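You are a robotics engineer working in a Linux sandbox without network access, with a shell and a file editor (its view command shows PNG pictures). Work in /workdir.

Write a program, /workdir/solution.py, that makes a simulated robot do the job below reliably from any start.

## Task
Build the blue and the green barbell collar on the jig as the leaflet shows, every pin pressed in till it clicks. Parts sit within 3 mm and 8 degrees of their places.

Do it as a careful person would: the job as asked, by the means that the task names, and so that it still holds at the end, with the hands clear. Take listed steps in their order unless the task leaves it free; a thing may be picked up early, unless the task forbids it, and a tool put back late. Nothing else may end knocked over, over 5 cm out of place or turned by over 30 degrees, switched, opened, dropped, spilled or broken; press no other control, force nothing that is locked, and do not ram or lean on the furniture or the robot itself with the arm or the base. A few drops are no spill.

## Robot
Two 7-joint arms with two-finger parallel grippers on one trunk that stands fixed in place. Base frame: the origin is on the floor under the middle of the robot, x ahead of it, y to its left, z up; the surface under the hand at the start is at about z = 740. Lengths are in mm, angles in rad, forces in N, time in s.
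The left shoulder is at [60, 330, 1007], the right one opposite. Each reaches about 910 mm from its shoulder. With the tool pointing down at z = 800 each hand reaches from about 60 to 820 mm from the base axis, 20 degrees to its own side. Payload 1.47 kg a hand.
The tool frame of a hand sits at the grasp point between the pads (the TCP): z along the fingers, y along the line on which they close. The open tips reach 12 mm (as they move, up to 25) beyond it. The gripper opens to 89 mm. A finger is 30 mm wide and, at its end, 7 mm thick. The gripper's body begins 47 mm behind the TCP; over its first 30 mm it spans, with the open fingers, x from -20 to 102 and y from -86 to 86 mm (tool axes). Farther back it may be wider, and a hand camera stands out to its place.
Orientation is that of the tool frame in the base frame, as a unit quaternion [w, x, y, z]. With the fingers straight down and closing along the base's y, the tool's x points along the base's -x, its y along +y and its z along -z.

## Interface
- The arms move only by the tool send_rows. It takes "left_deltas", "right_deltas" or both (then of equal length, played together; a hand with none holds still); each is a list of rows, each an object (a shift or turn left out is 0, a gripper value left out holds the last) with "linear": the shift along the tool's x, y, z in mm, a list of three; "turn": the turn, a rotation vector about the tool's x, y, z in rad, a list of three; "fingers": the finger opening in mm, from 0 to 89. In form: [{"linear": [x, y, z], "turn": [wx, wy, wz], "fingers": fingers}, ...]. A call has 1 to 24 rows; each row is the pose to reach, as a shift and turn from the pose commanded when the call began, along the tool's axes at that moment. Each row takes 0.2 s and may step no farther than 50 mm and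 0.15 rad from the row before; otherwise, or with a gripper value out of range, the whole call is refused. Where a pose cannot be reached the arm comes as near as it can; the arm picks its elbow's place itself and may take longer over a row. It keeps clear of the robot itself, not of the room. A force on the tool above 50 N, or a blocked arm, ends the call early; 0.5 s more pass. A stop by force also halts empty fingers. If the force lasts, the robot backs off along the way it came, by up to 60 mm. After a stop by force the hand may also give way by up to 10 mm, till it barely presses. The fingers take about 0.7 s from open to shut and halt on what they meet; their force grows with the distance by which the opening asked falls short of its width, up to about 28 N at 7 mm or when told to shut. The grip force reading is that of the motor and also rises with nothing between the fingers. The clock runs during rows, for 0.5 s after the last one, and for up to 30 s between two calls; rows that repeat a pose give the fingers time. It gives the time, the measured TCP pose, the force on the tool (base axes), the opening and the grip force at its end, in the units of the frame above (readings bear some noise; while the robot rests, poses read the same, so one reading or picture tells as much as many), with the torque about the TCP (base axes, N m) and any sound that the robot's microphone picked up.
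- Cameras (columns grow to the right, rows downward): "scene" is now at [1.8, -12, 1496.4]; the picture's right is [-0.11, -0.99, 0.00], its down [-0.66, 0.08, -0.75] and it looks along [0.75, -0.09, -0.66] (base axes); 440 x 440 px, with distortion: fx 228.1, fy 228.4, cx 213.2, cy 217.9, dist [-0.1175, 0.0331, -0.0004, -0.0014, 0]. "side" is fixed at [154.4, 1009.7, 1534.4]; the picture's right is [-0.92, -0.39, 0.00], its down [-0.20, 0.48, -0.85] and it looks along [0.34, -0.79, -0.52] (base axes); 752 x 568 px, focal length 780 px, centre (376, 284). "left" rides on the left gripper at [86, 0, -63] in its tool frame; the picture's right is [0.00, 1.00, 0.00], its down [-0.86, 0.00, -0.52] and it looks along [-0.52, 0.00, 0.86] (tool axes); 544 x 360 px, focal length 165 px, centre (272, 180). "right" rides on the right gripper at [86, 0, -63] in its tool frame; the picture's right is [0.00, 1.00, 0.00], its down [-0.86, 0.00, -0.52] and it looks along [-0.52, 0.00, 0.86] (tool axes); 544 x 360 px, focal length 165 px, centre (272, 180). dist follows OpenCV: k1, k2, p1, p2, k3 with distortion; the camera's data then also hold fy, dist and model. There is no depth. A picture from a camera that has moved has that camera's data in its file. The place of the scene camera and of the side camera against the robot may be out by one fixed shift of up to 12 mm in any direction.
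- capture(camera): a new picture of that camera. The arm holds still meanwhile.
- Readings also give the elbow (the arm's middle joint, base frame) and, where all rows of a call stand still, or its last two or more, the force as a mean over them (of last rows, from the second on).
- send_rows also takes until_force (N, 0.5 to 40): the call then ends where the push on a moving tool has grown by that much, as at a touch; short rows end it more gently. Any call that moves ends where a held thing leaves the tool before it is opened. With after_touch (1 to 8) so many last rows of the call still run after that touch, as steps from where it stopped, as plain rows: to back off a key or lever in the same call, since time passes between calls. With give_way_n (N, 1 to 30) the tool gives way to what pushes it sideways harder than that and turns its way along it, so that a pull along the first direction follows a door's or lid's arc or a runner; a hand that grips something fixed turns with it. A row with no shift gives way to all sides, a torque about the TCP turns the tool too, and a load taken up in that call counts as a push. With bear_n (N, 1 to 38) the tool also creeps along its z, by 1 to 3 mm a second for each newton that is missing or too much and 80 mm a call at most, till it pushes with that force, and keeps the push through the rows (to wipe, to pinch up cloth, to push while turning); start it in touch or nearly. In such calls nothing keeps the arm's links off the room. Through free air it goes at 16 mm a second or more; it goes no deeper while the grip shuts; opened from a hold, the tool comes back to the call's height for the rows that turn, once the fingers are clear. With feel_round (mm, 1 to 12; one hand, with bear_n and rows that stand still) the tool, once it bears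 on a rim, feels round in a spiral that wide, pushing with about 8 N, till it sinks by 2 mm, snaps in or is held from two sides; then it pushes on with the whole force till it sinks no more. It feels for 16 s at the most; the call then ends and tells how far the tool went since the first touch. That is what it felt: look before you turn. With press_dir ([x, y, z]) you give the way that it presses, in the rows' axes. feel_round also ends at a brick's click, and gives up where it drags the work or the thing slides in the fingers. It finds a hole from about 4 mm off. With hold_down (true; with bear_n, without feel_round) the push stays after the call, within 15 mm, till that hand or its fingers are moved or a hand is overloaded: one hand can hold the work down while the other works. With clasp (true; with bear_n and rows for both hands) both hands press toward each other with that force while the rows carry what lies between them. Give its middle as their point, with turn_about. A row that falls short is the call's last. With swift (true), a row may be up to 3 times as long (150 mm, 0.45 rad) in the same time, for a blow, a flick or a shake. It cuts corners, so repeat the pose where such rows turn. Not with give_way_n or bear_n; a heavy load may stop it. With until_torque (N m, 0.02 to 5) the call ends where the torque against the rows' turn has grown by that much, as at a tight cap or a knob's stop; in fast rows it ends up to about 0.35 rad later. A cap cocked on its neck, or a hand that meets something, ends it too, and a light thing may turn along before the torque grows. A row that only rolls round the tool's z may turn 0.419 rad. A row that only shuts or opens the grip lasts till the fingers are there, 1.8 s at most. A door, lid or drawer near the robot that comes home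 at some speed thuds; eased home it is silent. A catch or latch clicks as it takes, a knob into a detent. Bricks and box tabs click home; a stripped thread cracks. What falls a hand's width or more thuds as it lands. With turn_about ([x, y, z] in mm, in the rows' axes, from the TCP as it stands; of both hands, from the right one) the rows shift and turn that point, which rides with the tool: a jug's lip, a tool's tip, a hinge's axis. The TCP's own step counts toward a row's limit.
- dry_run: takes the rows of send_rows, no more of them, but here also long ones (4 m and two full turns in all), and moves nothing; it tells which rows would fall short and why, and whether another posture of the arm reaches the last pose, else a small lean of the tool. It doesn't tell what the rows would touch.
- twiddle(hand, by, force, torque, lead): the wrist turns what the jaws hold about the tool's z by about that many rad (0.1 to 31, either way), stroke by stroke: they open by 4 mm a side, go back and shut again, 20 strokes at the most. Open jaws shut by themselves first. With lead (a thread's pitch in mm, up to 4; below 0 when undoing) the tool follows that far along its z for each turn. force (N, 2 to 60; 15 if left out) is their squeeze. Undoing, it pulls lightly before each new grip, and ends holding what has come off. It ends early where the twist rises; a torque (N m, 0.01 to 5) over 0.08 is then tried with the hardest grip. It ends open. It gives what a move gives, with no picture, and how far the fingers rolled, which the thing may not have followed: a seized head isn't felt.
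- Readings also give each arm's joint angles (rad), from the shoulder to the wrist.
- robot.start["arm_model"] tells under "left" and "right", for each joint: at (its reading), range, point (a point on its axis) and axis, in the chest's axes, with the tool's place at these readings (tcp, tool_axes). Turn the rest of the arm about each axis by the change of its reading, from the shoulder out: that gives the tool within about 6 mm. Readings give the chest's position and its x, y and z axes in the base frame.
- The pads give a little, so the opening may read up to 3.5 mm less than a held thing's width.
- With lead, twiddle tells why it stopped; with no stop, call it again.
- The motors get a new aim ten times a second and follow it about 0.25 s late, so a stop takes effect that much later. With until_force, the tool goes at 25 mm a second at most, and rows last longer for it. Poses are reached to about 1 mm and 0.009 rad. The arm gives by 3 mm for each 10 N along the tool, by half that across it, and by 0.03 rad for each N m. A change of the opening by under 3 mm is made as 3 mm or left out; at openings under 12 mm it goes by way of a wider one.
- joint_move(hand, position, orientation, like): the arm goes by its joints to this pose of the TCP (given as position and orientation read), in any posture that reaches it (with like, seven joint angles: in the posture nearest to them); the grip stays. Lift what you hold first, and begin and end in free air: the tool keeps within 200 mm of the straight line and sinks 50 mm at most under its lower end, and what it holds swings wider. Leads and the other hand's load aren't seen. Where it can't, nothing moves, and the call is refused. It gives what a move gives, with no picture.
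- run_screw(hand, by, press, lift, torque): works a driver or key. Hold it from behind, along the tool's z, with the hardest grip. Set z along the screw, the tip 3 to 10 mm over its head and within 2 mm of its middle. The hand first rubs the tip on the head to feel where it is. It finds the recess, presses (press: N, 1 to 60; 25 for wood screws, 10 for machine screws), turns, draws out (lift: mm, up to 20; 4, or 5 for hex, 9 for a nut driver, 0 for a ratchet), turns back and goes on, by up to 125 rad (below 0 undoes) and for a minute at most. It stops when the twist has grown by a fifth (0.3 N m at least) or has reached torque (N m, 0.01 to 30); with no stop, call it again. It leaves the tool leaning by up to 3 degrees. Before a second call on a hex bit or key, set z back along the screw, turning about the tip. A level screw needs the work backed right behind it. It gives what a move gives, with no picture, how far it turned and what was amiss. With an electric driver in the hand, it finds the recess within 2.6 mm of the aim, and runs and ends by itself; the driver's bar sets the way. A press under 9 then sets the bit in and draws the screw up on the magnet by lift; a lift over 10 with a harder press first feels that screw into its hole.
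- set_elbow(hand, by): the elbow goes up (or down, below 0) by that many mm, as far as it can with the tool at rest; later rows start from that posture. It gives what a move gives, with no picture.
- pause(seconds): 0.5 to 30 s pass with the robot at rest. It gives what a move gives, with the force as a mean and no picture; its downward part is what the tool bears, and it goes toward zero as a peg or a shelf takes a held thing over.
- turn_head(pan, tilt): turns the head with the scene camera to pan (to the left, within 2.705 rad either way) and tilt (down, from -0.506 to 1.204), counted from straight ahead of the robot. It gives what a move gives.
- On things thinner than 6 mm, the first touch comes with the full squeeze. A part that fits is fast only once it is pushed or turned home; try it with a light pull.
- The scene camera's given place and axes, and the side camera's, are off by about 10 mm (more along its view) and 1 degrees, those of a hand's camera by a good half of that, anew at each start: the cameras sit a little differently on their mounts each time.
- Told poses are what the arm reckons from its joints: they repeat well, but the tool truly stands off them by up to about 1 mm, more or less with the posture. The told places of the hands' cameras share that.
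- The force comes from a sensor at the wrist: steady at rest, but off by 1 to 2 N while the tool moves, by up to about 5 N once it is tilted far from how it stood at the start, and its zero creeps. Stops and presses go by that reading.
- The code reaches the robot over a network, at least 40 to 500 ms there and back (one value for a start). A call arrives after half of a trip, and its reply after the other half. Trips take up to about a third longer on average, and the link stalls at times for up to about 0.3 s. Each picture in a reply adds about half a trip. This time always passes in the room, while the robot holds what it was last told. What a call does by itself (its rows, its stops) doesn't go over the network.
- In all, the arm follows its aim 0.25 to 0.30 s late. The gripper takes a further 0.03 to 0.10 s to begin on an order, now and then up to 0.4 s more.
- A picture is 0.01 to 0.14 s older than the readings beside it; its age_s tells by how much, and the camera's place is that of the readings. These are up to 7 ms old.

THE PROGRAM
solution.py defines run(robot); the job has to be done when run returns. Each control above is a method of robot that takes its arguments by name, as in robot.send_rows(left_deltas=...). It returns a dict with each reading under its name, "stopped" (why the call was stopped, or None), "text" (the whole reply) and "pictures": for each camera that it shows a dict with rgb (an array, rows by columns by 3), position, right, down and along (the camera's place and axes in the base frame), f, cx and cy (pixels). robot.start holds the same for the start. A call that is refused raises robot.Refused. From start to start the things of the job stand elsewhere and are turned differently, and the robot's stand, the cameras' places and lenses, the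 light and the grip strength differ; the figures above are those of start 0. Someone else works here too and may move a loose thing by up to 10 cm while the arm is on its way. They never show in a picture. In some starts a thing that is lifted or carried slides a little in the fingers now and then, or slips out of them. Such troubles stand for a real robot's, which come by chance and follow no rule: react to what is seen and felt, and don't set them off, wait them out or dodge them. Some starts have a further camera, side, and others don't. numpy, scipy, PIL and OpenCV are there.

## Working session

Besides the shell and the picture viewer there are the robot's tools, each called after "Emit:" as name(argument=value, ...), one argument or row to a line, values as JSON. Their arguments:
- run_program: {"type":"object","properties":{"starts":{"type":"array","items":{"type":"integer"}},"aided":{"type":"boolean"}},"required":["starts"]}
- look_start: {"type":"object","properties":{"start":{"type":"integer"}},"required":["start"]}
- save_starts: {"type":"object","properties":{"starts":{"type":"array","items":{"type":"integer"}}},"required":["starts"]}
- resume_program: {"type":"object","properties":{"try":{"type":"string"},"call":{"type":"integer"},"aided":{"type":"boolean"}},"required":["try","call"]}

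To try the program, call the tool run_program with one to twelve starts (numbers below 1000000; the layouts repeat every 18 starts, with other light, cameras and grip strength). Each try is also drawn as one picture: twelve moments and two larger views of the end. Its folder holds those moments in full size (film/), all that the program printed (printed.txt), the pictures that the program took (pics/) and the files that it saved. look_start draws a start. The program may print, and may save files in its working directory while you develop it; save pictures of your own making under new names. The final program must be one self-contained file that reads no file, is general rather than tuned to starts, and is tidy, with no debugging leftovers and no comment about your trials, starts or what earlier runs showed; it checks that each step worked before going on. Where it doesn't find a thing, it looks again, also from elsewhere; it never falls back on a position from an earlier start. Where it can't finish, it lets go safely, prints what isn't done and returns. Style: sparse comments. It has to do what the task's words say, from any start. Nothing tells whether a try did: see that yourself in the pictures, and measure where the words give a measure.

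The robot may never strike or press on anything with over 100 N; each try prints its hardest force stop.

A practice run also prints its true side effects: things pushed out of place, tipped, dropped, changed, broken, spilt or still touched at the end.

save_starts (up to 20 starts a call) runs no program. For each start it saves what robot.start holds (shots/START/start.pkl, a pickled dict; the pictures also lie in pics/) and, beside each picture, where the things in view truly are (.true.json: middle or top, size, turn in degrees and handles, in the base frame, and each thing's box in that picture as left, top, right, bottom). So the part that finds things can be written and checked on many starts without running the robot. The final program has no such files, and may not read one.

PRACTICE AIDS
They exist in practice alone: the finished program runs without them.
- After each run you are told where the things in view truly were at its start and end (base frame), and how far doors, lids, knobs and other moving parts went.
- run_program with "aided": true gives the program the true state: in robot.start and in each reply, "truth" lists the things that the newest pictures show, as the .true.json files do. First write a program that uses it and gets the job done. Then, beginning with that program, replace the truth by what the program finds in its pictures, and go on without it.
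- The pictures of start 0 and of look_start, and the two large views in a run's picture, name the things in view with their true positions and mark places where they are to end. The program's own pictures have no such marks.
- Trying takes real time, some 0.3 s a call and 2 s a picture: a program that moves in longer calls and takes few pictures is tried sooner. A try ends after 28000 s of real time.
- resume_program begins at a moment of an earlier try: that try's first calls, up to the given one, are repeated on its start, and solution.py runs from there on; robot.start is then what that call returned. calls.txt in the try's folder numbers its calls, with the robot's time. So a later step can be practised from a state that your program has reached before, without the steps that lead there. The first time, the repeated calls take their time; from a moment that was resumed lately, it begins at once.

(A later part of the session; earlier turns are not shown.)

```bash
cd /workdir && cat src/c_vision.py
```

```text
# ---------------------------------------------------------------- pictures

CAMERA = frame(np.array([(0, 1, 0), (-.85586, 0, -.51721), (-.51721, 0, .85586)]).T, (86.15, 0, -62.7))
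FINGER_PROFILE = ([(-.6, 1), (8.5, 1), (8.5, -19), (-.6, -19)], [(-.6, -17), (15, -17), (19, -41), (-.6, -41)],
                  [(2, -38), (22, -36), (40, -58), (42, -75), (2, -55)])
RAY = np.r_[0:10:.7, 10:130:1.6]


def fingertip(gap):
    """How far the fingertips reach beyond the TCP."""
    return np.sqrt(55 ** 2 - (35.465 - (89 - gap) / 2) ** 2) - 29.84


def square(centre, half, cell):
    """A level grid of points, with rows along x and columns along y."""
    steps = np.arange(-int(half / cell), int(half / cell) + 1) * cell
    return centre + lattice(steps, steps, [0]).reshape(len(steps), -1, 3)


def indices(pixels):
    return tuple(np.int32(np.round(pixels[:, ::-1])).T)


class View:
    """A picture from a hand camera. 'slip' corrects the place that the arm reckoned."""

    def __init__(self, arm, picture, gap):
        left, _, right = np.linalg.svd(np.array([picture[axis] for axis in ('right', 'down', 'along')]).T)
        self.told = frame(left @ right, picture['position']) @ inv(CAMERA)
        self.arm, self.gap, self.slip = arm, gap, np.zeros(3)
        self.focal, self.centre = picture['f'], np.array([picture['cx'], picture['cy']]) - .5
        self.image = cv2.GaussianBlur(np.float32(picture['rgb']), (0, 0), .6)
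        self.size = np.array(self.image.shape[1::-1])
        self.maps, self.masked = {}, (None, None)

    @property
    def tool(self):
        return shift(self.slip + self.arm.offset) @ self.told

    @property
    def camera(self):
        return self.tool @ self.arm.mount

    def pixels(self, points):
        return self.centre + self.focal * points[..., :2] / np.maximum(points[..., 2:], 1)

    def project(self, points):
        return self.pixels(moved(inv(self.camera), points))

    def shows(self, pixels, border=2):
        return ((pixels > border) & (pixels < self.size - 1 - border)).all(-1)

    def ray_to(self, pixel, level):
        """The point at that height which the pixel shows."""
        camera = self.camera
        ray = camera[:3, :3] @ np.r_[pixel - self.centre, self.focal]
        return camera[:3, 3] + ray * (level - camera[2, 3]) / min(ray[2], -1)

    def sees(self, points, hidden=None):
        """The share of the points that lie in the picture, and neither behind the gripper nor in the hidden part."""
        pixels = self.project(points)
        free = self.gripper_mask() == 0 if hidden is None else (self.gripper_mask() | hidden) == 0
        return free[indices(pixels[self.shows(pixels)])].sum() / len(points)

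    def stamp(self, clouds):
        mask = np.zeros(self.image.shape[:2], np.uint8)
        for pixels in map(self.project, clouds):
            mask[indices(pixels[self.shows(pixels, -.4)])] = 1
        return mask

    def cover(self, things, margin):
        """The pixels that the things take up."""
        mask = self.stamp(moved(thing.pose, thing.solid.skin) for thing in things)
        return cv2.dilate(cv2.morphologyEx(mask, cv2.MORPH_CLOSE, round_kernel(3)), round_kernel(margin))

    def clutter(self, things, bases, margin):
        """The pixels that the things take up, but of the bases among them only those on their edges."""
        edges = self.stamp(moved(base.pose, self.trace(base, [], 0)[0]) for base in bases)
        return self.cover([thing for thing in things if thing not in bases], margin) | cv2.dilate(edges, round_kernel(2))

    def taken(self, things):
        """The pixels that show the gripper or, by their place and colour, one of the things."""
        mask = self.gripper_mask() > 0
        for colour in {thing.colour for thing in things} - {'grey'}:
            place = self.cover([thing for thing in things if thing.colour == colour], 2) > 0
            mask |= place & (colour in ('motley', 'steel') or self.material(colour) > .3)
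        return mask

    def gripper_mask(self):
        if self.masked[0] is self.arm.mount:
            return self.masked[1]
        mask, tip, half = np.zeros(self.image.shape[:2], np.uint8), fingertip(self.gap), self.gap / 2
        blocks = [lattice((-38, 39), (-55, 55), (-53, -75))]
        for side in (-1, 1):
            links = [[(half + y, tip + z) for y, z in outline] for outline in FINGER_PROFILE]
            links.append([(half + 2, tip - 42), (half + 40, tip - 58), (48, -88), (10, -76)])
            blocks += [np.array([(x, side * y, z) for x in (-wide, wide) for y, z in link])
                       for link, wide in zip(links, (17, 17, 20, 21))]
        for block in blocks:
            outline = self.pixels(moved(inv(self.arm.mount), block)).clip(-3000, 3000)
            cv2.fillConvexPoly(mask, cv2.convexHull(np.int32(np.round(outline))), 1)
        self.masked = self.arm.mount, mask
        return mask

    def in_sight(self, points, things, border):
        """The indices of the points that neither the gripper nor the things hide."""
        eye, pixels = self.camera[:3, 3], self.project(points)
        keep = np.nonzero(self.shows(pixels, border))[0]
        keep = keep[(self.gripper_mask()[indices(pixels[keep])] == 0) | (moved(inv(self.tool), points[keep])[:, 0] > 18)]
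        for thing in dict.fromkeys(things):
            start, towards = points[keep], unit(eye - points[keep])
            along = np.sum((thing.middle - start) * towards, 1).clip(0, RAY[-1])
            near = norm(start + towards * along[:, None] - thing.middle, axis=1) < thing.solid.radius
            rays = start[near, None] + towards[near, None] * RAY[:, None]
            near[near] = thing.solid.holds(moved(inv(thing.pose), rays)).any(1)
            keep = keep[~near]
        return keep

    def trace(self, thing, others, border):
        """The thing's edge points (in its own frame) that the camera can see, their pixels and the normals there."""
        points, runs, clear = thing.solid.edges_from(moved(inv(thing.pose), self.camera[:3, 3]))
        keep = self.in_sight(moved(thing.pose, clear), [thing] + others, border)
        pixels, ahead = (self.project(moved(thing.pose, points[keep] + step * runs[keep])) for step in (0, .1))
        return points[keep], pixels, unit(ahead - pixels)[:, ::-1] * (1, -1)

    def sample(self, thing, others, colour):
        """How much each pixel in which the thing should show looks like that material."""
        points = moved(thing.pose, thing.solid.skin[::2])
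        points = points + 1.5 * unit(self.camera[:3, 3] - points)
        pixels = self.project(points[self.in_sight(points, [thing] + others, 2)])
        return self.material(colour)[indices(np.unique(np.round(pixels), axis=0))]

    def find_steps(self, pixels, normals, reach):
        """How far along each normal the picture has an edge, and a weight for its contrast."""
        way = np.arange(-reach - 1, reach + 1.01, .5)
        line = pixels[:, None] + normals[:, None] * way[:, None]
        aside = .7 * normals[:, None, ::-1] * (1, -1)
        profile = sum(cv2.remap(self.image, np.float32(line + s * aside), None, cv2.INTER_CUBIC) for s in (-1, 1)) / 2
        slope = norm(profile[:, 2:] - profile[:, :-2], axis=2)
        before, here, after, way = slope[:, :-2], slope[:, 1:-1], slope[:, 2:], way[2:-2]
        score = np.where((here > before) & (here >= after), here ** .6 * np.exp(-(way / reach) ** 2), 0)
        best = np.arange(len(score)), score.argmax(1)
        before, here, after = before[best], here[best], after[best]
        offset = way[best[1]] + .25 * (before - after) / np.minimum(before - 2 * here + after, -1e-6)
        found = (score[best] > 0) & (here > 2)
        return np.where(found, offset, reach), np.where(found, np.minimum(here / 12, 1), 0)

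    def material(self, colour):
        """For each pixel, from 0 to 1, how much it looks like that material."""
        if not self.maps:
            pixels = self.image[self.gripper_mask() == 0][::7]
            light = pixels.mean(1)
            grey = pixels[(np.ptp(pixels, axis=1) < .4 * light) & (light >= np.percentile(light, 60))]
            white = np.median(grey if len(grey) > 100 else pixels, 0) + 1
            red, green, blue = cv2.split(np.float32(self.image / white))

            def over(a, b, low, high):
                return (((a - b) / (a + b + .06) - low) / (high - low)).clip(0, 1)
            maps = {'blue': over(blue, red, .08, .17) * over(blue, green, .03, .08),
                    'green': over(green, red, .06, .13) * over(green, blue, .02, .06),
                    'red': over(red, green, .09, .18) * over(blue - .25 * green, green - .25 * red, -.06, 0),
                    'wood': over(red, blue, .08, .18) * over(green, blue, .02, .07) * over(green, red, -.3, -.22)}
            plain, bright = 1 - sum(maps.values()).clip(0, 1), np.maximum(np.maximum(red, green), blue)
            maps['black'], maps['grey'] = plain * over(1, bright, .23, .31), plain * (bright < .7)
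            light = np.uint8(self.image.mean(2).clip(0, 255))
            level = np.float32(cv2.medianBlur(light, 27))
            maps['steel'] = plain * (cv2.GaussianBlur(abs(light - level), (0, 0), 1) / (level + 30) / .06 - .4).clip(0, 1)
            self.maps = {name: np.uint8(255 * like) for name, like in maps.items()}
        return self.maps[colour] / np.float32(255)

    def stands_out(self, base):
        """For each pixel on the grey base, how clearly it is darker than the base is thereabouts; elsewhere 1."""
        light, on = self.image.mean(2), self.cover([base], 1) > 0
        bare, speckle = on & (self.material('grey') > .5) & (self.gripper_mask() == 0), np.indices(on.shape).sum(0) % 2 * 255
        level = cv2.medianBlur(np.uint8(np.where(bare, light, speckle)), 81)
        return np.where(on, ((.95 - light / (level + .5)) / .13).clip(0, 1), 1)

    def resample(self, image, cells):
        """What an image shows at a grid of points, and which of them show."""
        pixels = np.float32(self.project(cells).clip(-9, 9999))
        known = cv2.remap(1 - self.gripper_mask(), pixels, None, cv2.INTER_NEAREST)
        return cv2.remap(image, pixels, None, cv2.INTER_LINEAR), known


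def adjust(put, spread, pairs, scene, reaches):
    """Fits the numbers that put() applies, with their expected spread, so that each (view, thing) pair's
    edges lie on the picture's. Returns the share of edge points that agree, and their count."""
    numbers, prior = np.zeros(len(spread)), np.array(spread, float) ** -2
    share = count = 0
    for reach in reaches:
        put(numbers)
        found = []
        for view, thing in pairs:
            points, pixels, normals = view.trace(thing, scene, reach + 3)
            if len(points) > 3:
                found.append((view, thing, points, pixels, normals) + view.find_steps(pixels, normals, reach))
        if not found:
            return 0, 0
        offsets, weights = (np.concatenate([item[k] for item in found]) for k in (5, 6))
        slopes = np.zeros((len(offsets), len(numbers)))
        for k, probe in enumerate(np.eye(len(numbers)) * 1e-4):
            put(numbers + probe)
            slopes[:, k] = np.concatenate([np.sum((view.project(moved(thing.pose, points)) - pixels) * normals, 1)
                                           for view, thing, points, pixels, normals, _, _ in found]) / 1e-4
        step = 0 * numbers
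        for width in np.array([3, 3, 2, 1, 1, 1]) * max(.3, .15 * reach):
            weighted = slopes.T * weights / (1 + ((offsets - slopes @ step) / width) ** 2)
            step = np.linalg.solve(weighted @ slopes + np.diag(prior), weighted @ offsets - prior * numbers)
        numbers += step
        share, count = np.mean((abs(offsets - slopes @ step) < .7) & (weights > 0)), len(offsets)
    put(numbers)
    return share, count


def fit_pose(thing, views, scene, reaches, spread):
    """Moves the thing onto its edges in the views, by shifts and turns that have this spread."""
    start, middle = thing.pose, thing.middle

    def put(motion):
        thing.pose = about(middle, motion) @ start
    return adjust(put, spread, [(view, thing) for view in views], scene, reaches)


def support(thing, views, scene):
    """The share of the thing's visible edge points that lie on a clear edge in the views, and their count."""
    hits = [np.zeros(0)]
    for view in views:
        points, pixels, normals = view.trace(thing, scene, 5)
        if len(points):
            offsets, weights = view.find_steps(pixels, normals, 2)
            hits.append(weights * (abs(offsets) < .8))
    hits = np.concatenate(hits)
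    return hits.sum() / max(len(hits), 20), len(hits)


def grain(pin, views):
    """Near 1 where the pictures are as even along the pin's shank as turned steel is."""
    strip, change = lattice(np.arange(-26, -2.9, .5), np.arange(-3.5, 3.6, .5)).reshape(-1, 15, 2), np.zeros(2)
    for view in views:
        axes = np.array([pin.pose[:3, 2], unit(np.cross(pin.pose[:3, 2], view.camera[:3, 3] - pin.middle))])
        light, _ = view.resample(np.log(view.image.mean(2) + 10), pin.pose[:3, 3] + strip @ axes)
        change += [np.mean(np.diff(light, axis=axis) ** 2) for axis in (0, 1)]
    return (change[1] - change[0]) / (change.sum() + 1e-9)


def cast(eye, points, spot, cell):
    """Where the rays from the eye through the points meet the spot's level, in cells from the spot."""
    hits = eye + (points - eye) * ((eye[2] - spot[2]) / np.maximum(eye[2] - points[:, 2], 20))[:, None]
    return (hits - spot)[:, :2] / cell


def scatter(cells, values, size):
    grid = np.zeros((2 * size + 1, 2 * size + 1) + values.shape[1:], np.float32)
    keep = (abs(cells) < size).all(1)
    np.add.at(grid, tuple(np.int32(np.round(cells[keep] + size)).T), values[keep])
    return grid


def doubled(vectors):
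    """Directions with their angle doubled, so that opposite ones agree."""
    x, y = np.moveaxis(unit(vectors), -1, 0)
    return np.stack([x * x - y * y, 2 * x * y], -1)


class OutlineCue:
    """Matches a shape's outline with the patches of one material, heeding nothing of the other things."""

    def __init__(self, colour, views, others):
        self.images = {view: np.float32((2 * view.material(colour) - 1) * ~view.taken(others)) for view in views}

    def ground(self, view, cells):
        return view.resample(self.images[view], cells)[0]

    def stencil(self, eye, solid, pose, spot, cell, limit):
        cells = cast(eye, moved(pose, solid.skin), spot, cell)
        size = min(limit, int(abs(cells).max()) + 5)
        inside = np.zeros((2 * size + 1, 2 * size + 1), np.uint8)
        inside[tuple(np.int32(np.round(cells.clip(-size, size) + size)).T)] = 1
        inside = cv2.morphologyEx(inside, cv2.MORPH_CLOSE, round_kernel(1))
        around = cv2.dilate(inside, round_kernel(3)) - inside
        return np.float32(inside / inside.sum() - around / max(around.sum(), 1)) / 5


class EdgeCue:
    """Matches the directions of a shape's edges with those in the picture."""

    def slopes(self, view, cells):
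        light, known = view.resample(np.log(view.image.mean(2) + 10), cells)
        return np.dstack([cv2.Sobel(light, -1, 0, 1), cv2.Sobel(light, -1, 1, 0)]) / 8, known

    def ground(self, view, cells):
        slope, known = self.slopes(view, cells)
        weight = np.tanh(norm(slope, axis=2) / .03) ** 2 * cv2.erode(known, round_kernel(2))
        return cv2.GaussianBlur(np.float32(doubled(slope) * weight[..., None]), (0, 0), .7)

    def stencil(self, eye, solid, pose, spot, cell, limit):
        points, runs, _ = solid.edges_from(moved(inv(pose), eye))
        cells = cast(eye, moved(pose, points), spot, cell)
        ways = cast(eye, moved(pose, points + .1 * runs), spot, cell) - cells
        return scatter(cells, -doubled(ways) / len(cells), min(limit, int(abs(cells).max()) + 2))


class DetailCue(EdgeCue):
    """Matches the edges of a small thing, heeding neither soft shadows nor the edges of the other things."""

    def __init__(self, views, others, bases):
        self.free = {view: 1 - view.clutter(others, bases, 0) for view in views}

    def slopes(self, view, cells):
        slope, known = super().slopes(view, cells)
        known &= view.resample(self.free[view], cells)[0]
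        return slope - cv2.GaussianBlur(slope * known[..., None], (0, 0), 3), known

    def ground(self, view, cells):
        directions = super().ground(view, cells)
        return directions - cv2.GaussianBlur(directions, (0, 0), 7)


def match(views, cues, solid, stances, centre, leeway, cell=2.0):
    """Slides the solid in each stance over the ground near the centre: (score, pose), the best first."""
    results, grounds, pairs = [], {}, list(itertools.product(views, cues))
    slack, limit = int(leeway / cell), int(2 * solid.radius / cell) + 6
    for stance in stances:
        middle = moved(stance, solid.middle)
        spot = np.r_[centre[:2], round(middle[2])]
        if spot[2] not in grounds:
            grounds[spot[2]] = [cue.ground(view, square(spot, (slack + limit + .5) * cell, cell)) for view, cue in pairs]
        pose, scores = shift((spot - middle) * (1, 1, 0)) @ stance, 0
        for (view, cue), ground in zip(pairs, grounds[spot[2]]):
            stencil = cue.stencil(view.camera[:3, 3], solid, pose, spot, cell, limit)
            window = slice(limit - len(stencil) // 2, 2 * slack + limit + len(stencil) // 2 + 1)
            scores = scores + cv2.matchTemplate(ground[window, window], stencil, cv2.TM_CCORR) / len(views)
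        best = np.array(np.unravel_index(scores.argmax(), scores.shape))
        results.append((float(scores.max()), shift(np.r_[(best - slack) * cell, 0]) @ pose))
    return sorted(results, key=lambda result: -result[0])
```

```bash
cd /workdir && cat src/d_arm.py src/e_room.py
```

```text
# ---------------------------------------------------------------- arms

def stance_of(pose):
    """Splits a tool pose into its place, its lean from straight down and its yaw."""
    lean = swing(-Z, pose[:3, 2])
    upright = turn(-lean) @ pose @ DOWN
    return np.r_[pose[:3, 3], lean[:2], np.arctan2(upright[1, 0], upright[0, 0])]


def pose_of(stance):
    return shift(stance[:3]) @ turn((stance[3], stance[4], 0)) @ turn(stance[5] * Z) @ DOWN


def steps_between(start, end, stride=45, twist=.14):
    """Stances from after the start to the end, no farther apart than a row may step."""
    way = end - start
    count = int(max(norm(way[:3]) / stride, (norm(way[3:5]) + abs(way[5])) / twist)) + 1
    return [start + way * k / count for k in range(1, count + 1)]


def row(start, pose):
    step = inv(start) @ pose
    return {'linear': step[:3, 3].tolist(), 'turn': turn_of(step).tolist()}


class Link:
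    """The robot and its latest readings."""

    def __init__(self, robot):
        self.robot, self.readings, self.clicks = robot, robot.start, 0

    def call(self, control, **arguments):
        try:
            self.readings = getattr(self.robot, control)(**arguments)
        except self.robot.Refused as refusal:
            raise Setback(f'{control} was refused: {refusal}') from None
        self.clicks += any(sound in str(self.readings.get('heard')) for sound in ('snap', 'click'))
        return self.readings


class Arm:
    def __init__(self, link, side):
        self.link, self.side, self.sign = link, side, 1 if side == 'left' else -1
        start = link.robot.start
        self.shoulder = (np.array(start['chest position'])
                         + np.array(start['arm_model'][side]['point'][1]) @ np.array(start['chest axes']))
        self.waiting = flat(300, self.sign * 560, 1020, self.sign * rad(90)) @ DOWN
        self.mount, self.offset, self.bias, self.skews = CAMERA, np.zeros(3), np.zeros(3), []
        self.load, self.held, self.width = None, None, 0

    def read(self, name):
        return np.array(self.link.readings[f'{self.side}_{name}'], float)

    @property
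    def gap(self):
        return float(self.read('finger_gap'))

    @property
    def waits(self):
        return norm((self.pose - self.waiting)[:3, 3]) < 40

    @property
    def holds(self):
        return self.load is not None and abs(self.gap - self.width) < 3

    def carried(self):
        """The thing in the fingers, if it is still there."""
        if not self.holds:
            raise Setback(f'the {self.load.kind} has slipped')
        return self.load

    @property
    def pose(self):
        w, x, y, z = self.read('orientation')
        return frame(Rotation.from_quat((x, y, z, w)).as_matrix(), self.read('position') + self.bias + self.offset)

    def wrist(self, pose):
        """With the elbow up, roughly: where the sixth joint lies, how far the seventh is turned, and how far the wrist
        is from being straight or bent backwards."""
        back = pose[:3, 3] - 247 * pose[:3, 2]
        out = unit((back - self.shoulder) * (1, 1, 0))
        line = back - 70 * out - self.shoulder
        slope = np.arctan2(line[2], line @ out) - np.arccos(np.clip((norm(line) ** 2 + 34600) / (702 * norm(line)), -1, 1))
        forearm, side = out * np.cos(slope + .45) + Z * np.sin(slope + .45), np.array([-out[1], out[0], 0])
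        x, y, _ = -forearm @ pose[:3, :3]
        bend = np.hypot(pose[:3, 2] @ side, max(0, pose[:3, 2] @ np.cross(side, forearm)))
        return back + 76 * unit(pose[:3, :2] @ (x, y)), wrap(self.sign * np.arctan2(y, x) - np.pi), bend

    def stretch(self, pose):
        return norm(self.wrist(pose)[0] - self.shoulder)

    def strain(self, pose):
        """A cost that grows near the ends of the arm's reach and of the wrist's turn."""
        joint, roll, bend = self.wrist(pose)
        stretch = norm(joint - self.shoulder)
        if not 230 < stretch < 643 or abs(roll) > 2.95 or bend < .33:
            return np.inf
        return max(0, stretch - 610) / 25 + max(0, 300 - stretch) / 40 + 2 * max(0, abs(roll) - 2.4) + 8 * max(0, .6 - bend)

    def wound(self, start, roll, pose):
        """The pose as a stance, with the yaw that keeps the wrist within its turn on the way there."""
        end = stance_of(pose)
        end[5] = start[5] + wrap(end[5] - start[5])
        for share in np.linspace(0, 1, 7):
            roll += wrap(self.wrist(pose_of(start + (end - start) * share))[1] - roll)
        end[5] += self.sign * (wrap(roll) - roll)
        return end

    def stances(self, poses):
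        """The present stance and those of the poses."""
        chain, roll = [stance_of(self.pose)], self.read('joint angles')[6]
        for pose in poses:
            chain.append(self.wound(chain[-1], roll, pose))
            roll = self.wrist(pose)[1]
        return chain

    def reaches(self, chain):
        """Whether the arm, as it stands, could follow the chain of stances."""
        legs = [(a, b) for a, b in zip(chain, chain[1:]) if norm(b - a) > 1e-3]
        for twist in (.5, .8, 1.2, 2):
            poses = [pose_of(step) for a, b in legs for step in steps_between(a, b, 900, twist)]
            if len(poses) <= 24:
                break
        rows, last = [row(self.pose, pose) for pose in poses], 0 * X
        for step in rows:
            turns = step['turn'] - np.outer((0, 2 * np.pi), unit(np.array(step['turn'])))
            last = turns[norm(turns - last, axis=1).argmin()]
            step['turn'] = last.tolist()
        try:
            answer = self.link.robot.dry_run(**{f'{self.side}_deltas': rows})
        except self.link.robot.Refused as refusal:
            LOG('dry run refused', refusal)
            return True
        if answer.get(f'{self.side} hand would fall short'): LOG('   dry', len(poses), self.read('joint angles'), answer['text'][:250])
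        return not answer.get(f'{self.side} hand would fall short')

    def run(self, chain, fingers=None, rest=0, stride=45, **options):
        """Moves through a chain of stances. Returns whether it ended at the force that the options ask for."""
        poses = [pose_of(step) for a, b in zip(chain, chain[1:]) for step in steps_between(a, b, stride)]
        poses += poses[-1:] * rest
        aim, grip = pose_of(chain[0]), {} if fingers is None else {'fingers': float(np.clip(fingers, 0, 89))}
        while poses:
            batch, poses = poses[:22], poses[22:]
            rows = {f'{self.side}_deltas': [{**row(aim, pose), **grip} for pose in batch]}
            reply, aim = self.link.call('send_rows', **rows, **options), batch[-1]
            if 'as was asked' in str(reply['stopped']):
                return True
            if reply['stopped']:
                raise Setback(reply['stopped'])
            miss = inv(aim) @ self.pose
            if 'out of reach' in reply['text'] and max(norm(miss[:3, 3]), 60 * norm(turn_of(miss))) > (2 if options else 12):
                raise OutOfReach(f'the {self.side} arm fell short')
        return False

    def move(self, pose, fingers=None, rest=0, stride=45):
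        self.run(self.stances([pose]), fingers, rest, stride)

    def settle(self, pose, within=.3):
        """Moves to a pose nearby and corrects what the arm misses it by."""
        for _ in range(4):
            if self.run(self.stances([pose]), rest=1, stride=5, until_force=4):
                raise Setback('the hand met something')
            miss = inv(pose) @ self.pose
            if norm(miss[:3, 3]) < within and norm(turn_of(miss)) < within / 50:
                return
        if norm(miss[:3, 3]) > 2.5:
            raise OutOfReach(f'the {self.side} arm fell short')

    def feel(self, way, force, stride=5):
        """Shifts the tool till it meets that force. Returns how far it stayed from the end of the way."""
        end = shift(way) @ self.pose
        self.run(self.stances([end]), stride=stride, until_force=force)
        return float((end - self.pose)[:3, 3] @ unit(way))

    def press(self, depth, force):
        """Pushes straight down till it clicks, at most that far and that hard, and backs off. Returns how far it got.

        Under load the arm creeps sideways and would drag the work along, so each short step steers against that."""
        start, zero, clicks = self.pose[:3, 3], self.read('force'), self.link.clicks
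        asked = gone = load = np.zeros(3)
        while self.link.clicks == clicks and load[2] < force and -gone[2] < depth and -asked[2] < depth + 1.5 * force:
            step = np.r_[(.15 * load - .6 * gone)[:2].clip(-1.5, 1.5), -2.2]
            self.move(shift(step) @ self.pose, rest=2)
            asked, gone, load = asked + step, self.pose[:3, 3] - start, self.read('force') - zero
            LOG('  push', gone, load, self.link.clicks - clicks)
        self.move(shift(gone - asked + 2 * Z) @ self.pose, stride=6)
        return -gone[2]

    def grip(self, opening):
        self.link.call('send_rows', **{f'{self.side}_deltas': [{'fingers': float(np.clip(opening, 0, 89))}] * 2})
        return self.gap

    def unfold(self):
        """Goes to the waiting place by the joints, which leaves the elbow up."""
        x, y, z, w = Rotation.from_matrix(self.waiting[:3, :3]).as_quat()
        self.link.call('joint_move', hand=self.side, position=self.waiting[:3, 3].tolist(), orientation=[w, x, y, z],
                       like=[-.15, -.35, 0, 2.3, 0, 1.2, -1.9])

    def look(self):
        view = View(self, self.link.robot.capture(camera=self.side)['pictures'][self.side], self.gap)
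        self.skews.append(view.told[:3, 3] - self.read('position'))
        self.trust(view)
        return view

    def trust(self, view):
        """Reckons the tool's place from now on as the view does."""
        self.bias = np.median(self.skews, 0) + view.slip


# ---------------------------------------------------------------- room to move

RING = np.c_[np.vstack([(0, 0), polar(1, np.arange(0, 360, 45))]), np.zeros(9)]
BLOCKS = np.array([((-38, 38), (-55, 55), (-160, -53)), ((38, 102), (-50, 50), (-95, -47)),
                   ((-90, -38), (-35, 35), (-170, -110)), ((-48, 48), (-48, 48), (-290, -160))])
BODY = np.vstack([lattice(*[np.linspace(a, b, int((b - a) / 14) + 2) for a, b in block]) for block in BLOCKS])
BODY = BODY[np.unique(np.r_[ConvexHull(BODY).vertices, np.nonzero(BODY[:, 2] > -70)[0], np.arange(0, len(BODY), 3)])]
FINGER = lattice(np.linspace(-16, 16, 11), (0, .5, 1), np.r_[0:20:3, 20:76:7])


def finger_thickness(back):
    return np.interp(back, (0, 36, 58, 75), (7, 21.5, 40, 42))


def finger_points(gap):
    wide, share, back = FINGER.T
    points = np.c_[wide, gap / 2 + share * finger_thickness(back), fingertip(gap) - back]
    return np.vstack([points, points * (1, -1, 1)])


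def hand_distance(points, gap):
    """Roughly how far points in the tool's frame are from the fingers with this opening, or from near the hand's body."""
    x, y, back = abs(points[..., 0]), abs(points[..., 1]), fingertip(gap) - points[..., 2]
    fingers = np.maximum.reduce([x - 16, y - gap / 2 - finger_thickness(back), -back, back - 76])
    blocks = [(abs(points - block.mean(1)) - np.ptp(block, axis=1) / 2).max(-1) - 8 for block in BLOCKS]
    return np.minimum.reduce([fingers] + blocks)


class Relief:
    """The heights of the table and of the things on it, on a 1 mm grid."""
    CORNER, SIZE = np.array([100, -850]), np.array([1100, 1700])

    def __init__(self, ground, things):
        heights = ground.copy()
        for thing in things:
            points = moved(thing.pose, np.vstack([thing.solid.skin, thing.solid.points]))
            np.maximum.at(heights, self.cells(points), np.float32(points[:, 2]))
        self.fine = cv2.morphologyEx(heights, cv2.MORPH_CLOSE, np.ones((5, 5), np.uint8))
        self.coarse = cv2.dilate(self.fine, np.ones((17, 17), np.uint8))

    def cells(self, points):
        cells = np.rint(points[..., :2] - self.CORNER).astype(int).clip(0, self.SIZE - 1)
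        return cells[..., 0], cells[..., 1]

    def levels(self, spot, half):
        """The heights of the flat places in a square around the spot, the lowest first."""
        heights, areas = np.unique(self.fine[self.cells(square(spot, half, 3))].round(), return_counts=True)
        return heights[areas >= areas.max() / 5]

    def above(self, points, margin=None):
        """How high the points are above what is under them, or within the margin of that."""
        if margin is None:
            return float((points[:, 2] - self.coarse[self.cells(points)]).min())
        return float((points[:, 2] - self.fine[self.cells(points + margin * RING[:, None])]).min())

    def bears(self, points, leaning):
        """Whether a thing with these points rests on what is under it, and if it leans, also on something higher."""
        upper = points[points[:, 2] > points[:, 2].min() + 4]
        return abs(self.above(points, 0)) < 3 and (not leaning or self.above(upper, 2) < 2)

    def room(self, pose, gap):
        """How far the fingers keep from things as they come down to the pose; below 0 if the hand does not fit."""
        body, fingers, room = moved(pose, BODY), moved(pose, finger_points(gap)), -1
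        for margin in (0, 1, 2, 3, 4.5, 6):
            if self.above(fingers, margin) < 0:
                break
            room = margin
        if room < 0 or self.above(body) > 6:
            return room
        return 0 if self.above(body, 4) > 3 else -1

    def route(self, arm, chain, points, floor):
        """Stances from the first to the last of the chain that keep the points above the floor and clear of things."""
        start, end = chain
        routes = []
        for back in (0, 40, 90, 150, 220):
            drawn = [np.r_[min(stance[0], max(start[0], end[0]) - back), stance[1:]] for stance in chain]
            ends = [start] + drawn * bool(back) + [end]
            steps = [start] + [step for a, b in zip(ends, ends[1:]) for step in steps_between(a, b, 12)]
            clouds = [moved(pose_of(step), points) for step in steps]
            level = max(step[2] + 10 - min(self.above(cloud), cloud[:, 2].min() - floor) for step, cloud in zip(steps, clouds))
            raised = [np.r_[step[:2], max(step[2], level), step[3:]] for step in ends]
            path = [step for a, b in zip(raised, raised[1:]) for step in steps_between(a, b)]
            stiff = sum(arm.stretch(pose_of(step)) > 646 or arm.stretch(pose_of(step)) < 200 for step in path)
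            routes.append((level + .3 * back + 40 * stiff, back, raised))
            if level < min(start[2], end[2]) + 10 and not stiff:
                break
        return [start] + min(routes)[2] + [end]


def gaze(target, distance, yaw, pitch):
    """A tool pose whose camera has the target in clear view, ahead of the fingers."""
    slant = np.interp(distance, (110, 170), (.08, .35))
    sight = CAMERA[:3, 3] + distance * np.array([-np.sin(slant), 0, np.cos(slant)])
    return shift(target) @ turn(yaw * Z) @ DOWN @ turn(pitch * Y) @ shift(-sight)
```

```bash
cd /workdir && cat src/f_bench.py
```

```text
# ---------------------------------------------------------------- what is on the table

JAWS = tuple(SLOTS)
KINDS = {'blue': JAWS, 'green': JAWS, 'red': ('lever',)}
RESTS = {kind: SOLIDS[kind].rests() for kind in JAWS + ('lever', 'pad')}
RESTS['pad'] = RESTS['pad'][:3] + [shift(10 * Z) @ turn(np.pi / 2 * Y)]
RESTS['pin'] = [shift(5.97 * Z) @ turn(rad(-84) * Y)]
ON_LEVEL, FREE = (20, 20, 1e-3, 1e-5, 1e-5, .5), (10, 10, 10, .3, .3, .3)


class Bench:
    """The table with the jig, the rack, the leaflet, the loose parts and the fitted ones."""
    SIDES, FRONT, BACK = 430, -275, 305
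    LEAN = turn(rad(60) * X)

    def __init__(self, jig_pose):
        self.jig = Thing('jig', 'grey', jig_pose)
        self.rack = Thing('rack', 'wood', jig_pose @ shift((0, -188, -PLATE)))
        self.leaflet, self.floor, self.loose, self.fitted = None, None, [], []
        self.hints = defaultdict(list)  # for each colour, places where a part may lie

    @property
    def table(self):
        return self.jig.pose[2, 3] - PLATE

    @property
    def things(self):
        return [thing for thing in (self.jig, self.rack, self.leaflet) if thing] + self.loose + self.fitted

    def spot(self, x, y):
        """A point on the table, given in the jig's axes."""
        return moved(self.jig.pose, np.array([x, y, -PLATE]))

    def inset(self, points):
        """How far the points are from the table's edges."""
        x, y, _ = np.moveaxis(moved(inv(self.jig.pose), points), -1, 0)
        return np.minimum(self.SIDES - abs(x), np.minimum(y - self.FRONT, self.BACK - y))

    def gets_built_in(self, point):
        """Whether the point lies on the jig or behind it."""
        x, y, z = moved(inv(self.jig.pose), point)
        return abs(x) < 170 and (y > 50 or y > -85 and z > -2)

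    def ground(self):
        """Heights to keep above: the table, whatever stands beside it, and the wall behind."""
        key = self.leaflet is None, round(self.table, 1)
        if self.floor is None or self.floor[0] != key:
            x, y = (start + np.arange(count, dtype=np.float32) for start, count in zip(Relief.CORNER, Relief.SIZE))
            aside, away = (a * x[:, None] + b * y + c for a, b, _, c in inv(self.jig.pose)[:2])
            beside = abs(aside) > self.SIDES + 30
            slope = ((away - 62) * 1.75).clip(0, 280) * (beside | (abs(aside) < 300) & key[0])
            heights = np.maximum.reduce([slope, 70 * beside, 700 * (away > self.BACK + 15)])
            self.floor = key, np.float32(self.table + heights)
        return self.floor[1]

    def relief(self, *left_out):
        return Relief(self.ground(), [thing for thing in self.things if thing not in left_out])

    def find_leaflet(self, views):
        row = Thing('leaflet row', 'motley', None)
        stances = [self.jig.pose @ flat(0, 0, -PLATE, rad(degrees)) @ self.LEAN for degrees in range(-8, 9, 2)]
        _, row.pose = max((match(views, [EdgeCue()], row.solid, stances, self.spot(*place), 24, 3)[0]
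                           for place in lattice(range(-120, 121, 40), (105, 145, 185))), key=lambda found: found[0])
        share, count = fit_pose(row, views, [self.jig], (6, 4, 3, 2), ON_LEVEL)
        LOG('leaflet', share, count, (inv(self.jig.pose) @ row.pose)[:3, 3], bearing((inv(self.jig.pose) @ row.pose)[:3, 0]))
        if share > .4:
            self.leaflet = Thing('leaflet', 'motley', row.pose)

    def patches(self, view, colour):
        """Places on the table where the view shows that colour and no known thing accounts for it, with their areas."""
        known = [thing for thing in self.things if thing.colour == colour or thing.kind == 'leaflet']
        mask = np.uint8(view.material(colour) > .5) & ~view.cover(known, 4) & ~view.gripper_mask()
        _, _, stats, centres = cv2.connectedComponentsWithStats(cv2.morphologyEx(mask, cv2.MORPH_OPEN, round_kernel(1)))
        for pixels, centre in zip(stats[1:, 4], centres[1:]):
            spot = view.ray_to(centre, self.table + 15)
            distance = norm(spot - view.camera[:3, 3])
            if self.inset(spot) > -12 and distance < 480 and pixels * (distance / view.focal) ** 2 > 200:
                yield pixels, spot

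    def best_views(self, views, spot, radius, count=3):
        """The views that show most of the surroundings of the spot, from nearest."""
        ring = spot + radius * RING
        worth = [view.sees(ring, view.cover([self.leaflet] if self.leaflet else [], 0)) ** 2 / norm(spot - view.camera[:3, 3]) for view in views]
        return [views[k] for k in np.argsort(worth)[::-1][:count] if worth[k] > .3 * max(worth)]

    def agreement(self, thing, view):
        """How well the thing's outline fits the patches of its colour, and in how many pixels it shows."""
        like, free = view.material(thing.colour), ~view.taken([other for other in self.things if other is not thing])
        core, blurred, wider = (view.cover([thing], margin) > 0 for margin in (0, 2, 6))
        inside, around = like[core & free], like[wider & ~blurred & free]
        return inside.sum() / max(len(inside), 30) - around.sum() / max(len(around), 30), len(inside)

    def choose_pose(self, thing, poses, views):
        """Gives the thing the pose in which its outline fits the patches of its colour best."""
        def fit(pose):
            thing.pose = pose
            return sum(self.agreement(thing, view)[0] for view in views)
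        thing.pose = max(poses, key=fit)

    def worth(self, thing, views):
        """How well the thing's edges and its colour fit the views, each of which may be out by a millimetre or two."""
        scores = []
        for view in views:
            seen = Thing(thing.kind, thing.colour, thing.pose)
            share, _ = fit_pose(seen, [view], self.things, (3, 2), (1, 1, 1, 1e-5, 1e-5, 1e-5))
            if thing.kind == 'pad':  # what is around it may be just as dark
                dark = view.sample(seen, self.things, 'black')
                scores.append((1.25 * support(seen, [view], self.things)[0] * (dark.sum() / (len(dark) + 1)) ** 2, len(dark)))
            else:
                agreement, area = self.agreement(seen, view)
                scores.append((share * agreement, area))
        worths, areas = np.array(scores).T
        lifted = Thing(thing.kind, thing.colour, shift(2 * Z) @ thing.pose)
        sunk = lifted.overlap(self.things) + np.mean(moved(lifted.pose, thing.solid.skin)[:, 2] < self.table)
        return np.average(worths, weights=areas + 1) - 2 * max(0, sunk - .03)

    def best_fit(self, views, colour, poses, spot, leeway, count, spread):
        """Tries parts in these (kind, pose)s at any yaw near the spot, and fits the likeliest. Returns worth and part."""
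        cues, relief, guesses, fits = [OutlineCue(colour, views, self.things)], self.relief(), [], []
        if colour == 'black':
            cues.append(DetailCue(views, self.things, [self.jig, self.rack]))
        for kind, pose in poses:
            stances = [turn(rad(degrees) * Z) @ pose for degrees in range(0, 360, 12)]
            found = match(views, cues, SOLIDS[kind], stances, spot, leeway)
            unlike = next(guess for guess in found if norm(turn_of(inv(guess[1]) @ found[0][1])) > .7)
            for score, place in (found[0], unlike):
                afloat = abs(relief.above(moved(place, SOLIDS[kind].skin), 0))
                guesses.append((score - .01 * np.clip(afloat - 4, 0, 10), Thing(kind, colour, place)))
        for _, thing in sorted(guesses, key=lambda guess: -guess[0])[:count]:
            fit_pose(thing, views, self.things, (6, 5, 4, 3, 2, 2), spread)
            fits.append((self.worth(thing, views), thing))
        return max(fits, key=lambda fit: fit[0])

    def identify(self, views, spot, colour):
        """The part of that colour that stands upright on the table at the spot, if one fits there."""
        poses = [(kind, shift(self.table * Z)) for kind in KINDS[colour]]
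        worth, thing = self.best_fit(self.best_views(views, spot, 35), colour, poses, spot, 36, 4, ON_LEVEL)
        LOG('   worth', worth)
        return thing if worth > .45 else None

    def clumps(self, views, colour, centre, half, cell):
        """The middles of what the views agree to be of that colour and is not yet known, the largest first."""
        steps, relief = np.arange(-half, half + 1, cell), self.relief()
        cells = np.r_[centre[:2], self.table] + lattice(steps, steps, np.arange(2, 76, cell))
        cells = cells[(cells[:, 2] > relief.fine[relief.cells(cells)]) & (self.inset(cells) > 0)]
        likes, known = [], [thing for thing in self.things if thing.colour in (colour, 'motley')]
        for view in views:
            pixels, like = view.project(cells), view.material(colour) * ~view.taken(known)
            if colour == 'black':
                like = like * view.stands_out(self.jig)
            beyond = np.c_[cast(view.camera[:3, 3], cells, self.table * Z, 1), cells[:, 2]]
            likes.append(view.shows(pixels) * (self.inset(beyond) > 0) * like[indices(pixels.clip(0, view.size - 1))])
        likely = np.sum(likes, 0) > 1.3
        cells, votes = cells[likely], np.zeros(likely.sum())
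        for view, like in zip(views, likes):
            seen = view.in_sight(cells, self.things, 2)
            votes[seen] += (4 * like[likely][seen] - 3) / norm(cells[seen] - view.camera[:3, 3], axis=1) ** 2
        cells, middles = cells[votes > 0], []
        mass = cell ** 3 * np.exp((relief.fine[relief.cells(cells)] - cells[:, 2]) / 25)
        while mass.sum() > 600 and len(middles) < (8 if colour == 'black' else 3):
            density = cv2.GaussianBlur(scatter((cells - centre)[:, :2] / cell, mass, len(steps) // 2 + 2), (0, 0), 12 / cell)
            peak = centre[:2] + cell * (np.array(np.unravel_index(density.argmax(), density.shape)) - len(density) // 2)
            near = mass * (norm(cells[:, :2] - peak, axis=1) < (28 if colour == 'black' else 55))
            if near.sum() < 600:
                break
            middles.append(near @ cells / near.sum())
            LOG('   clump', middles[-1], near.sum())
            mass = mass - near
        return middles

    def identify_fallen(self, views, middle, kind, colour):
        """The part that has about this middle in these close views, flat on any of its sides or leaning on something."""
        solid = SOLIDS[kind]
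        resting = [(kind, shift(level * Z) @ rest) for level in self.relief().levels(middle, 15) for rest in RESTS[kind]]
        best = self.best_fit(views, colour, resting, middle, 24, 8, ON_LEVEL)
        LOG('   resting', best[0], best[1].middle, best[1].pose[2, :3], SHOW(views[0], [best[1]], 'rest'))
        for count in (0, 90):
            if best[0] < .8 - .12 * bool(count):
                leaning = [(kind, shift(middle - 3 * Z) @ turn(swing(down, -Z)) @ shift(-solid.middle)) for down in directions(count)]
                worth, thing = self.best_fit(views, colour, leaning or resting, middle, 20, 12, FREE)
                LOG('   leaning', worth, thing.middle, thing.pose[2, :3], SHOW(views[0], [thing], 'lean'))
                best = max(best, (worth - .06, thing), key=lambda fit: fit[0])
        return best

    def discover(self, views):
        """Adds the coloured parts that the views show and that are not yet known."""
        for colour in KINDS:
            tried = []
            while True:
                patches = [patch for view in views for patch in self.patches(view, colour)
                           if all(norm(patch[1] - spot) > 25 for spot in tried)]
                if not patches:
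                    break
                tried.append(max(patches, key=lambda patch: patch[0])[1])
                thing = self.identify(views, tried[-1], colour)
                LOG('patch', colour, tried[-1], thing and (thing.kind, thing.pose[2, 2].round(1)))
                if thing:
                    self.loose.append(thing)

    def glints(self, views, raised=False):
        """Places where the views agree on something small and colourless that is not yet known, the clearest first.

        They lie on the table, or else raised on the jig and the rack."""
        bases, cells, total, places = [self.jig, self.rack] * raised, square(self.spot(0, 0), 450, 2), 0, []
        relief = Relief(np.full(Relief.SIZE, self.table, np.float32), bases)
        cells[..., 2] = relief.fine[relief.cells(cells)] + 4
        for view in views:
            free = 1 - view.clutter(self.things, bases, 3)
            layers, known = view.resample(np.dstack([view.material('steel') * free, free]), cells)
            total = total + layers * (known * (200 / norm(cells - view.camera[:3, 3], axis=2)) ** 3)[..., None]
        within = cells[..., 2] > self.table + 8 if raised else self.inset(cells) > 4
        peaks = cv2.GaussianBlur(np.float32(total[..., 0] / (total[..., 1] + .08) * within), (0, 0), 3.5)
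        while peaks.max() > .3:
            places.append((peaks.max(), cells[np.unravel_index(peaks.argmax(), peaks.shape)]))
            peaks[norm(cells - places[-1][1], axis=2) < 28] = 0
        return places

    def fit_pin(self, views, spot, levels, slopes, bases, spread):
        """Tries a pin near the spot with its low end on these levels, at these slopes and any yaw. Returns worth and pin."""
        solid, relief, guesses = SOLIDS['pin'], self.relief(), [(0, None)]
        lies = [turn(rad(slope) * Y) @ RESTS['pin'][0] for slope in slopes]
        stances = [flat(0, 0, level - moved(lie, solid.hull)[:, 2].min(), rad(degrees)) @ lie
                   for level, lie, degrees in itertools.product(levels, lies, range(0, 360, 8))]
        found = match(views, [DetailCue(views, self.things, bases)], solid, stances, spot, 34, 1)
        found = [guess for guess in found if not bases or relief.bears(moved(guess[1], solid.points), len(lies) > 1)]
        reverse = [guess for guess in found if guess[1][:3, 2] @ found[0][1][:3, 2] < -.8]
        for score, pose in found[:2 + len(lies) // 3] + reverse[:1]:
            pin = Thing('pin', 'steel', pose)
            fit_pose(pin, views, self.things, (3, 2, 2) if len(lies) < 3 else (5, 4, 3, 2, 2), spread)
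            share, count = support(pin, views, self.things)
            flaws = 2 * pin.overlap(self.things) + max(0, .8 - grain(pin, views)) * (.3 + .7 * bool(bases))
            guesses.append((3 * score + share * min(1, count / (80 * len(views))) - flaws, pin))
        worth, pin = max(guesses, key=lambda guess: guess[0])
        if pin: LOG('pin', spot, [round(guess[0], 2) for guess in guesses[1:]], pin.middle, SHOW(views[0], [pin], 'pin'), len(stances) // 45)
        return worth - .1 * bool(bases) - .1 * (len(lies) > 1), pin

    def identify_pin(self, views, spot, thorough):
        """The likeliest pin near the spot in these close views, and its worth: lying, standing on its head or leaning."""
        relief, bases, lying = self.relief(), [self.jig, self.rack], (2, 2, .5, .01, .01, .1)
        heights = relief.fine[relief.cells(square(spot, 24, 3))].clip(max=self.table + 45)
        levels, areas = np.unique(heights.round(), return_counts=True)
        best = self.fit_pin(views, spot, [self.table], [0], [], (2, 2, 1e-3, 1e-5, 1e-5, .1))
        flats, slopes = levels[areas > 30], np.r_[-54:-8:9, 9:55:9] if np.ptp(levels) > 5 else []
        for grounds, slopes, spread in ((flats[flats > self.table + 5], [0], lying), (flats[:1], [-96], lying),
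                                        (flats[:2], slopes, (2, 2, 1, .1, .1, .1))):
            if thorough and best[0] < 1 and len(grounds) * len(slopes):
                best = max(best, self.fit_pin(views, spot, grounds, slopes, bases, spread), key=lambda fit: fit[0])
        return best

    def refresh(self, view):
        """Forgets the coloured parts that have left their places in the view, and adds those that have turned up."""
        for thing in [thing for thing in self.loose if thing.colour in KINDS]:
            hidden = view.cover([other for other in self.things[1:] if other is not thing and other.middle[2] > thing.middle[2] - 8], 0)
            if norm(thing.middle - view.camera[:3, 3]) < 300 and view.sees(moved(thing.pose, thing.solid.skin[::9]), hidden) > .6:
                if self.agreement(thing, view)[0] < .3:
                    LOG('gone', thing.kind, thing.middle, self.agreement(thing, view), SHOW(view, [thing], 'gone'))
                    self.loose.remove(thing)
        self.discover([view])

    def anchor(self, view, load):
        """Corrects the view's place by what it shows of the jig and of the parts on it."""
        def put(slip):
            view.slip = slip.copy()
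        near = [thing for thing in self.fitted if thing.kind in JAWS and norm(thing.middle - view.camera[:3, 3]) < 220]
        return adjust(put, (1.5, 1.5, 1), [(view, thing) for thing in [self.jig] + near], self.things + load, (4, 3, 2, 2))
```

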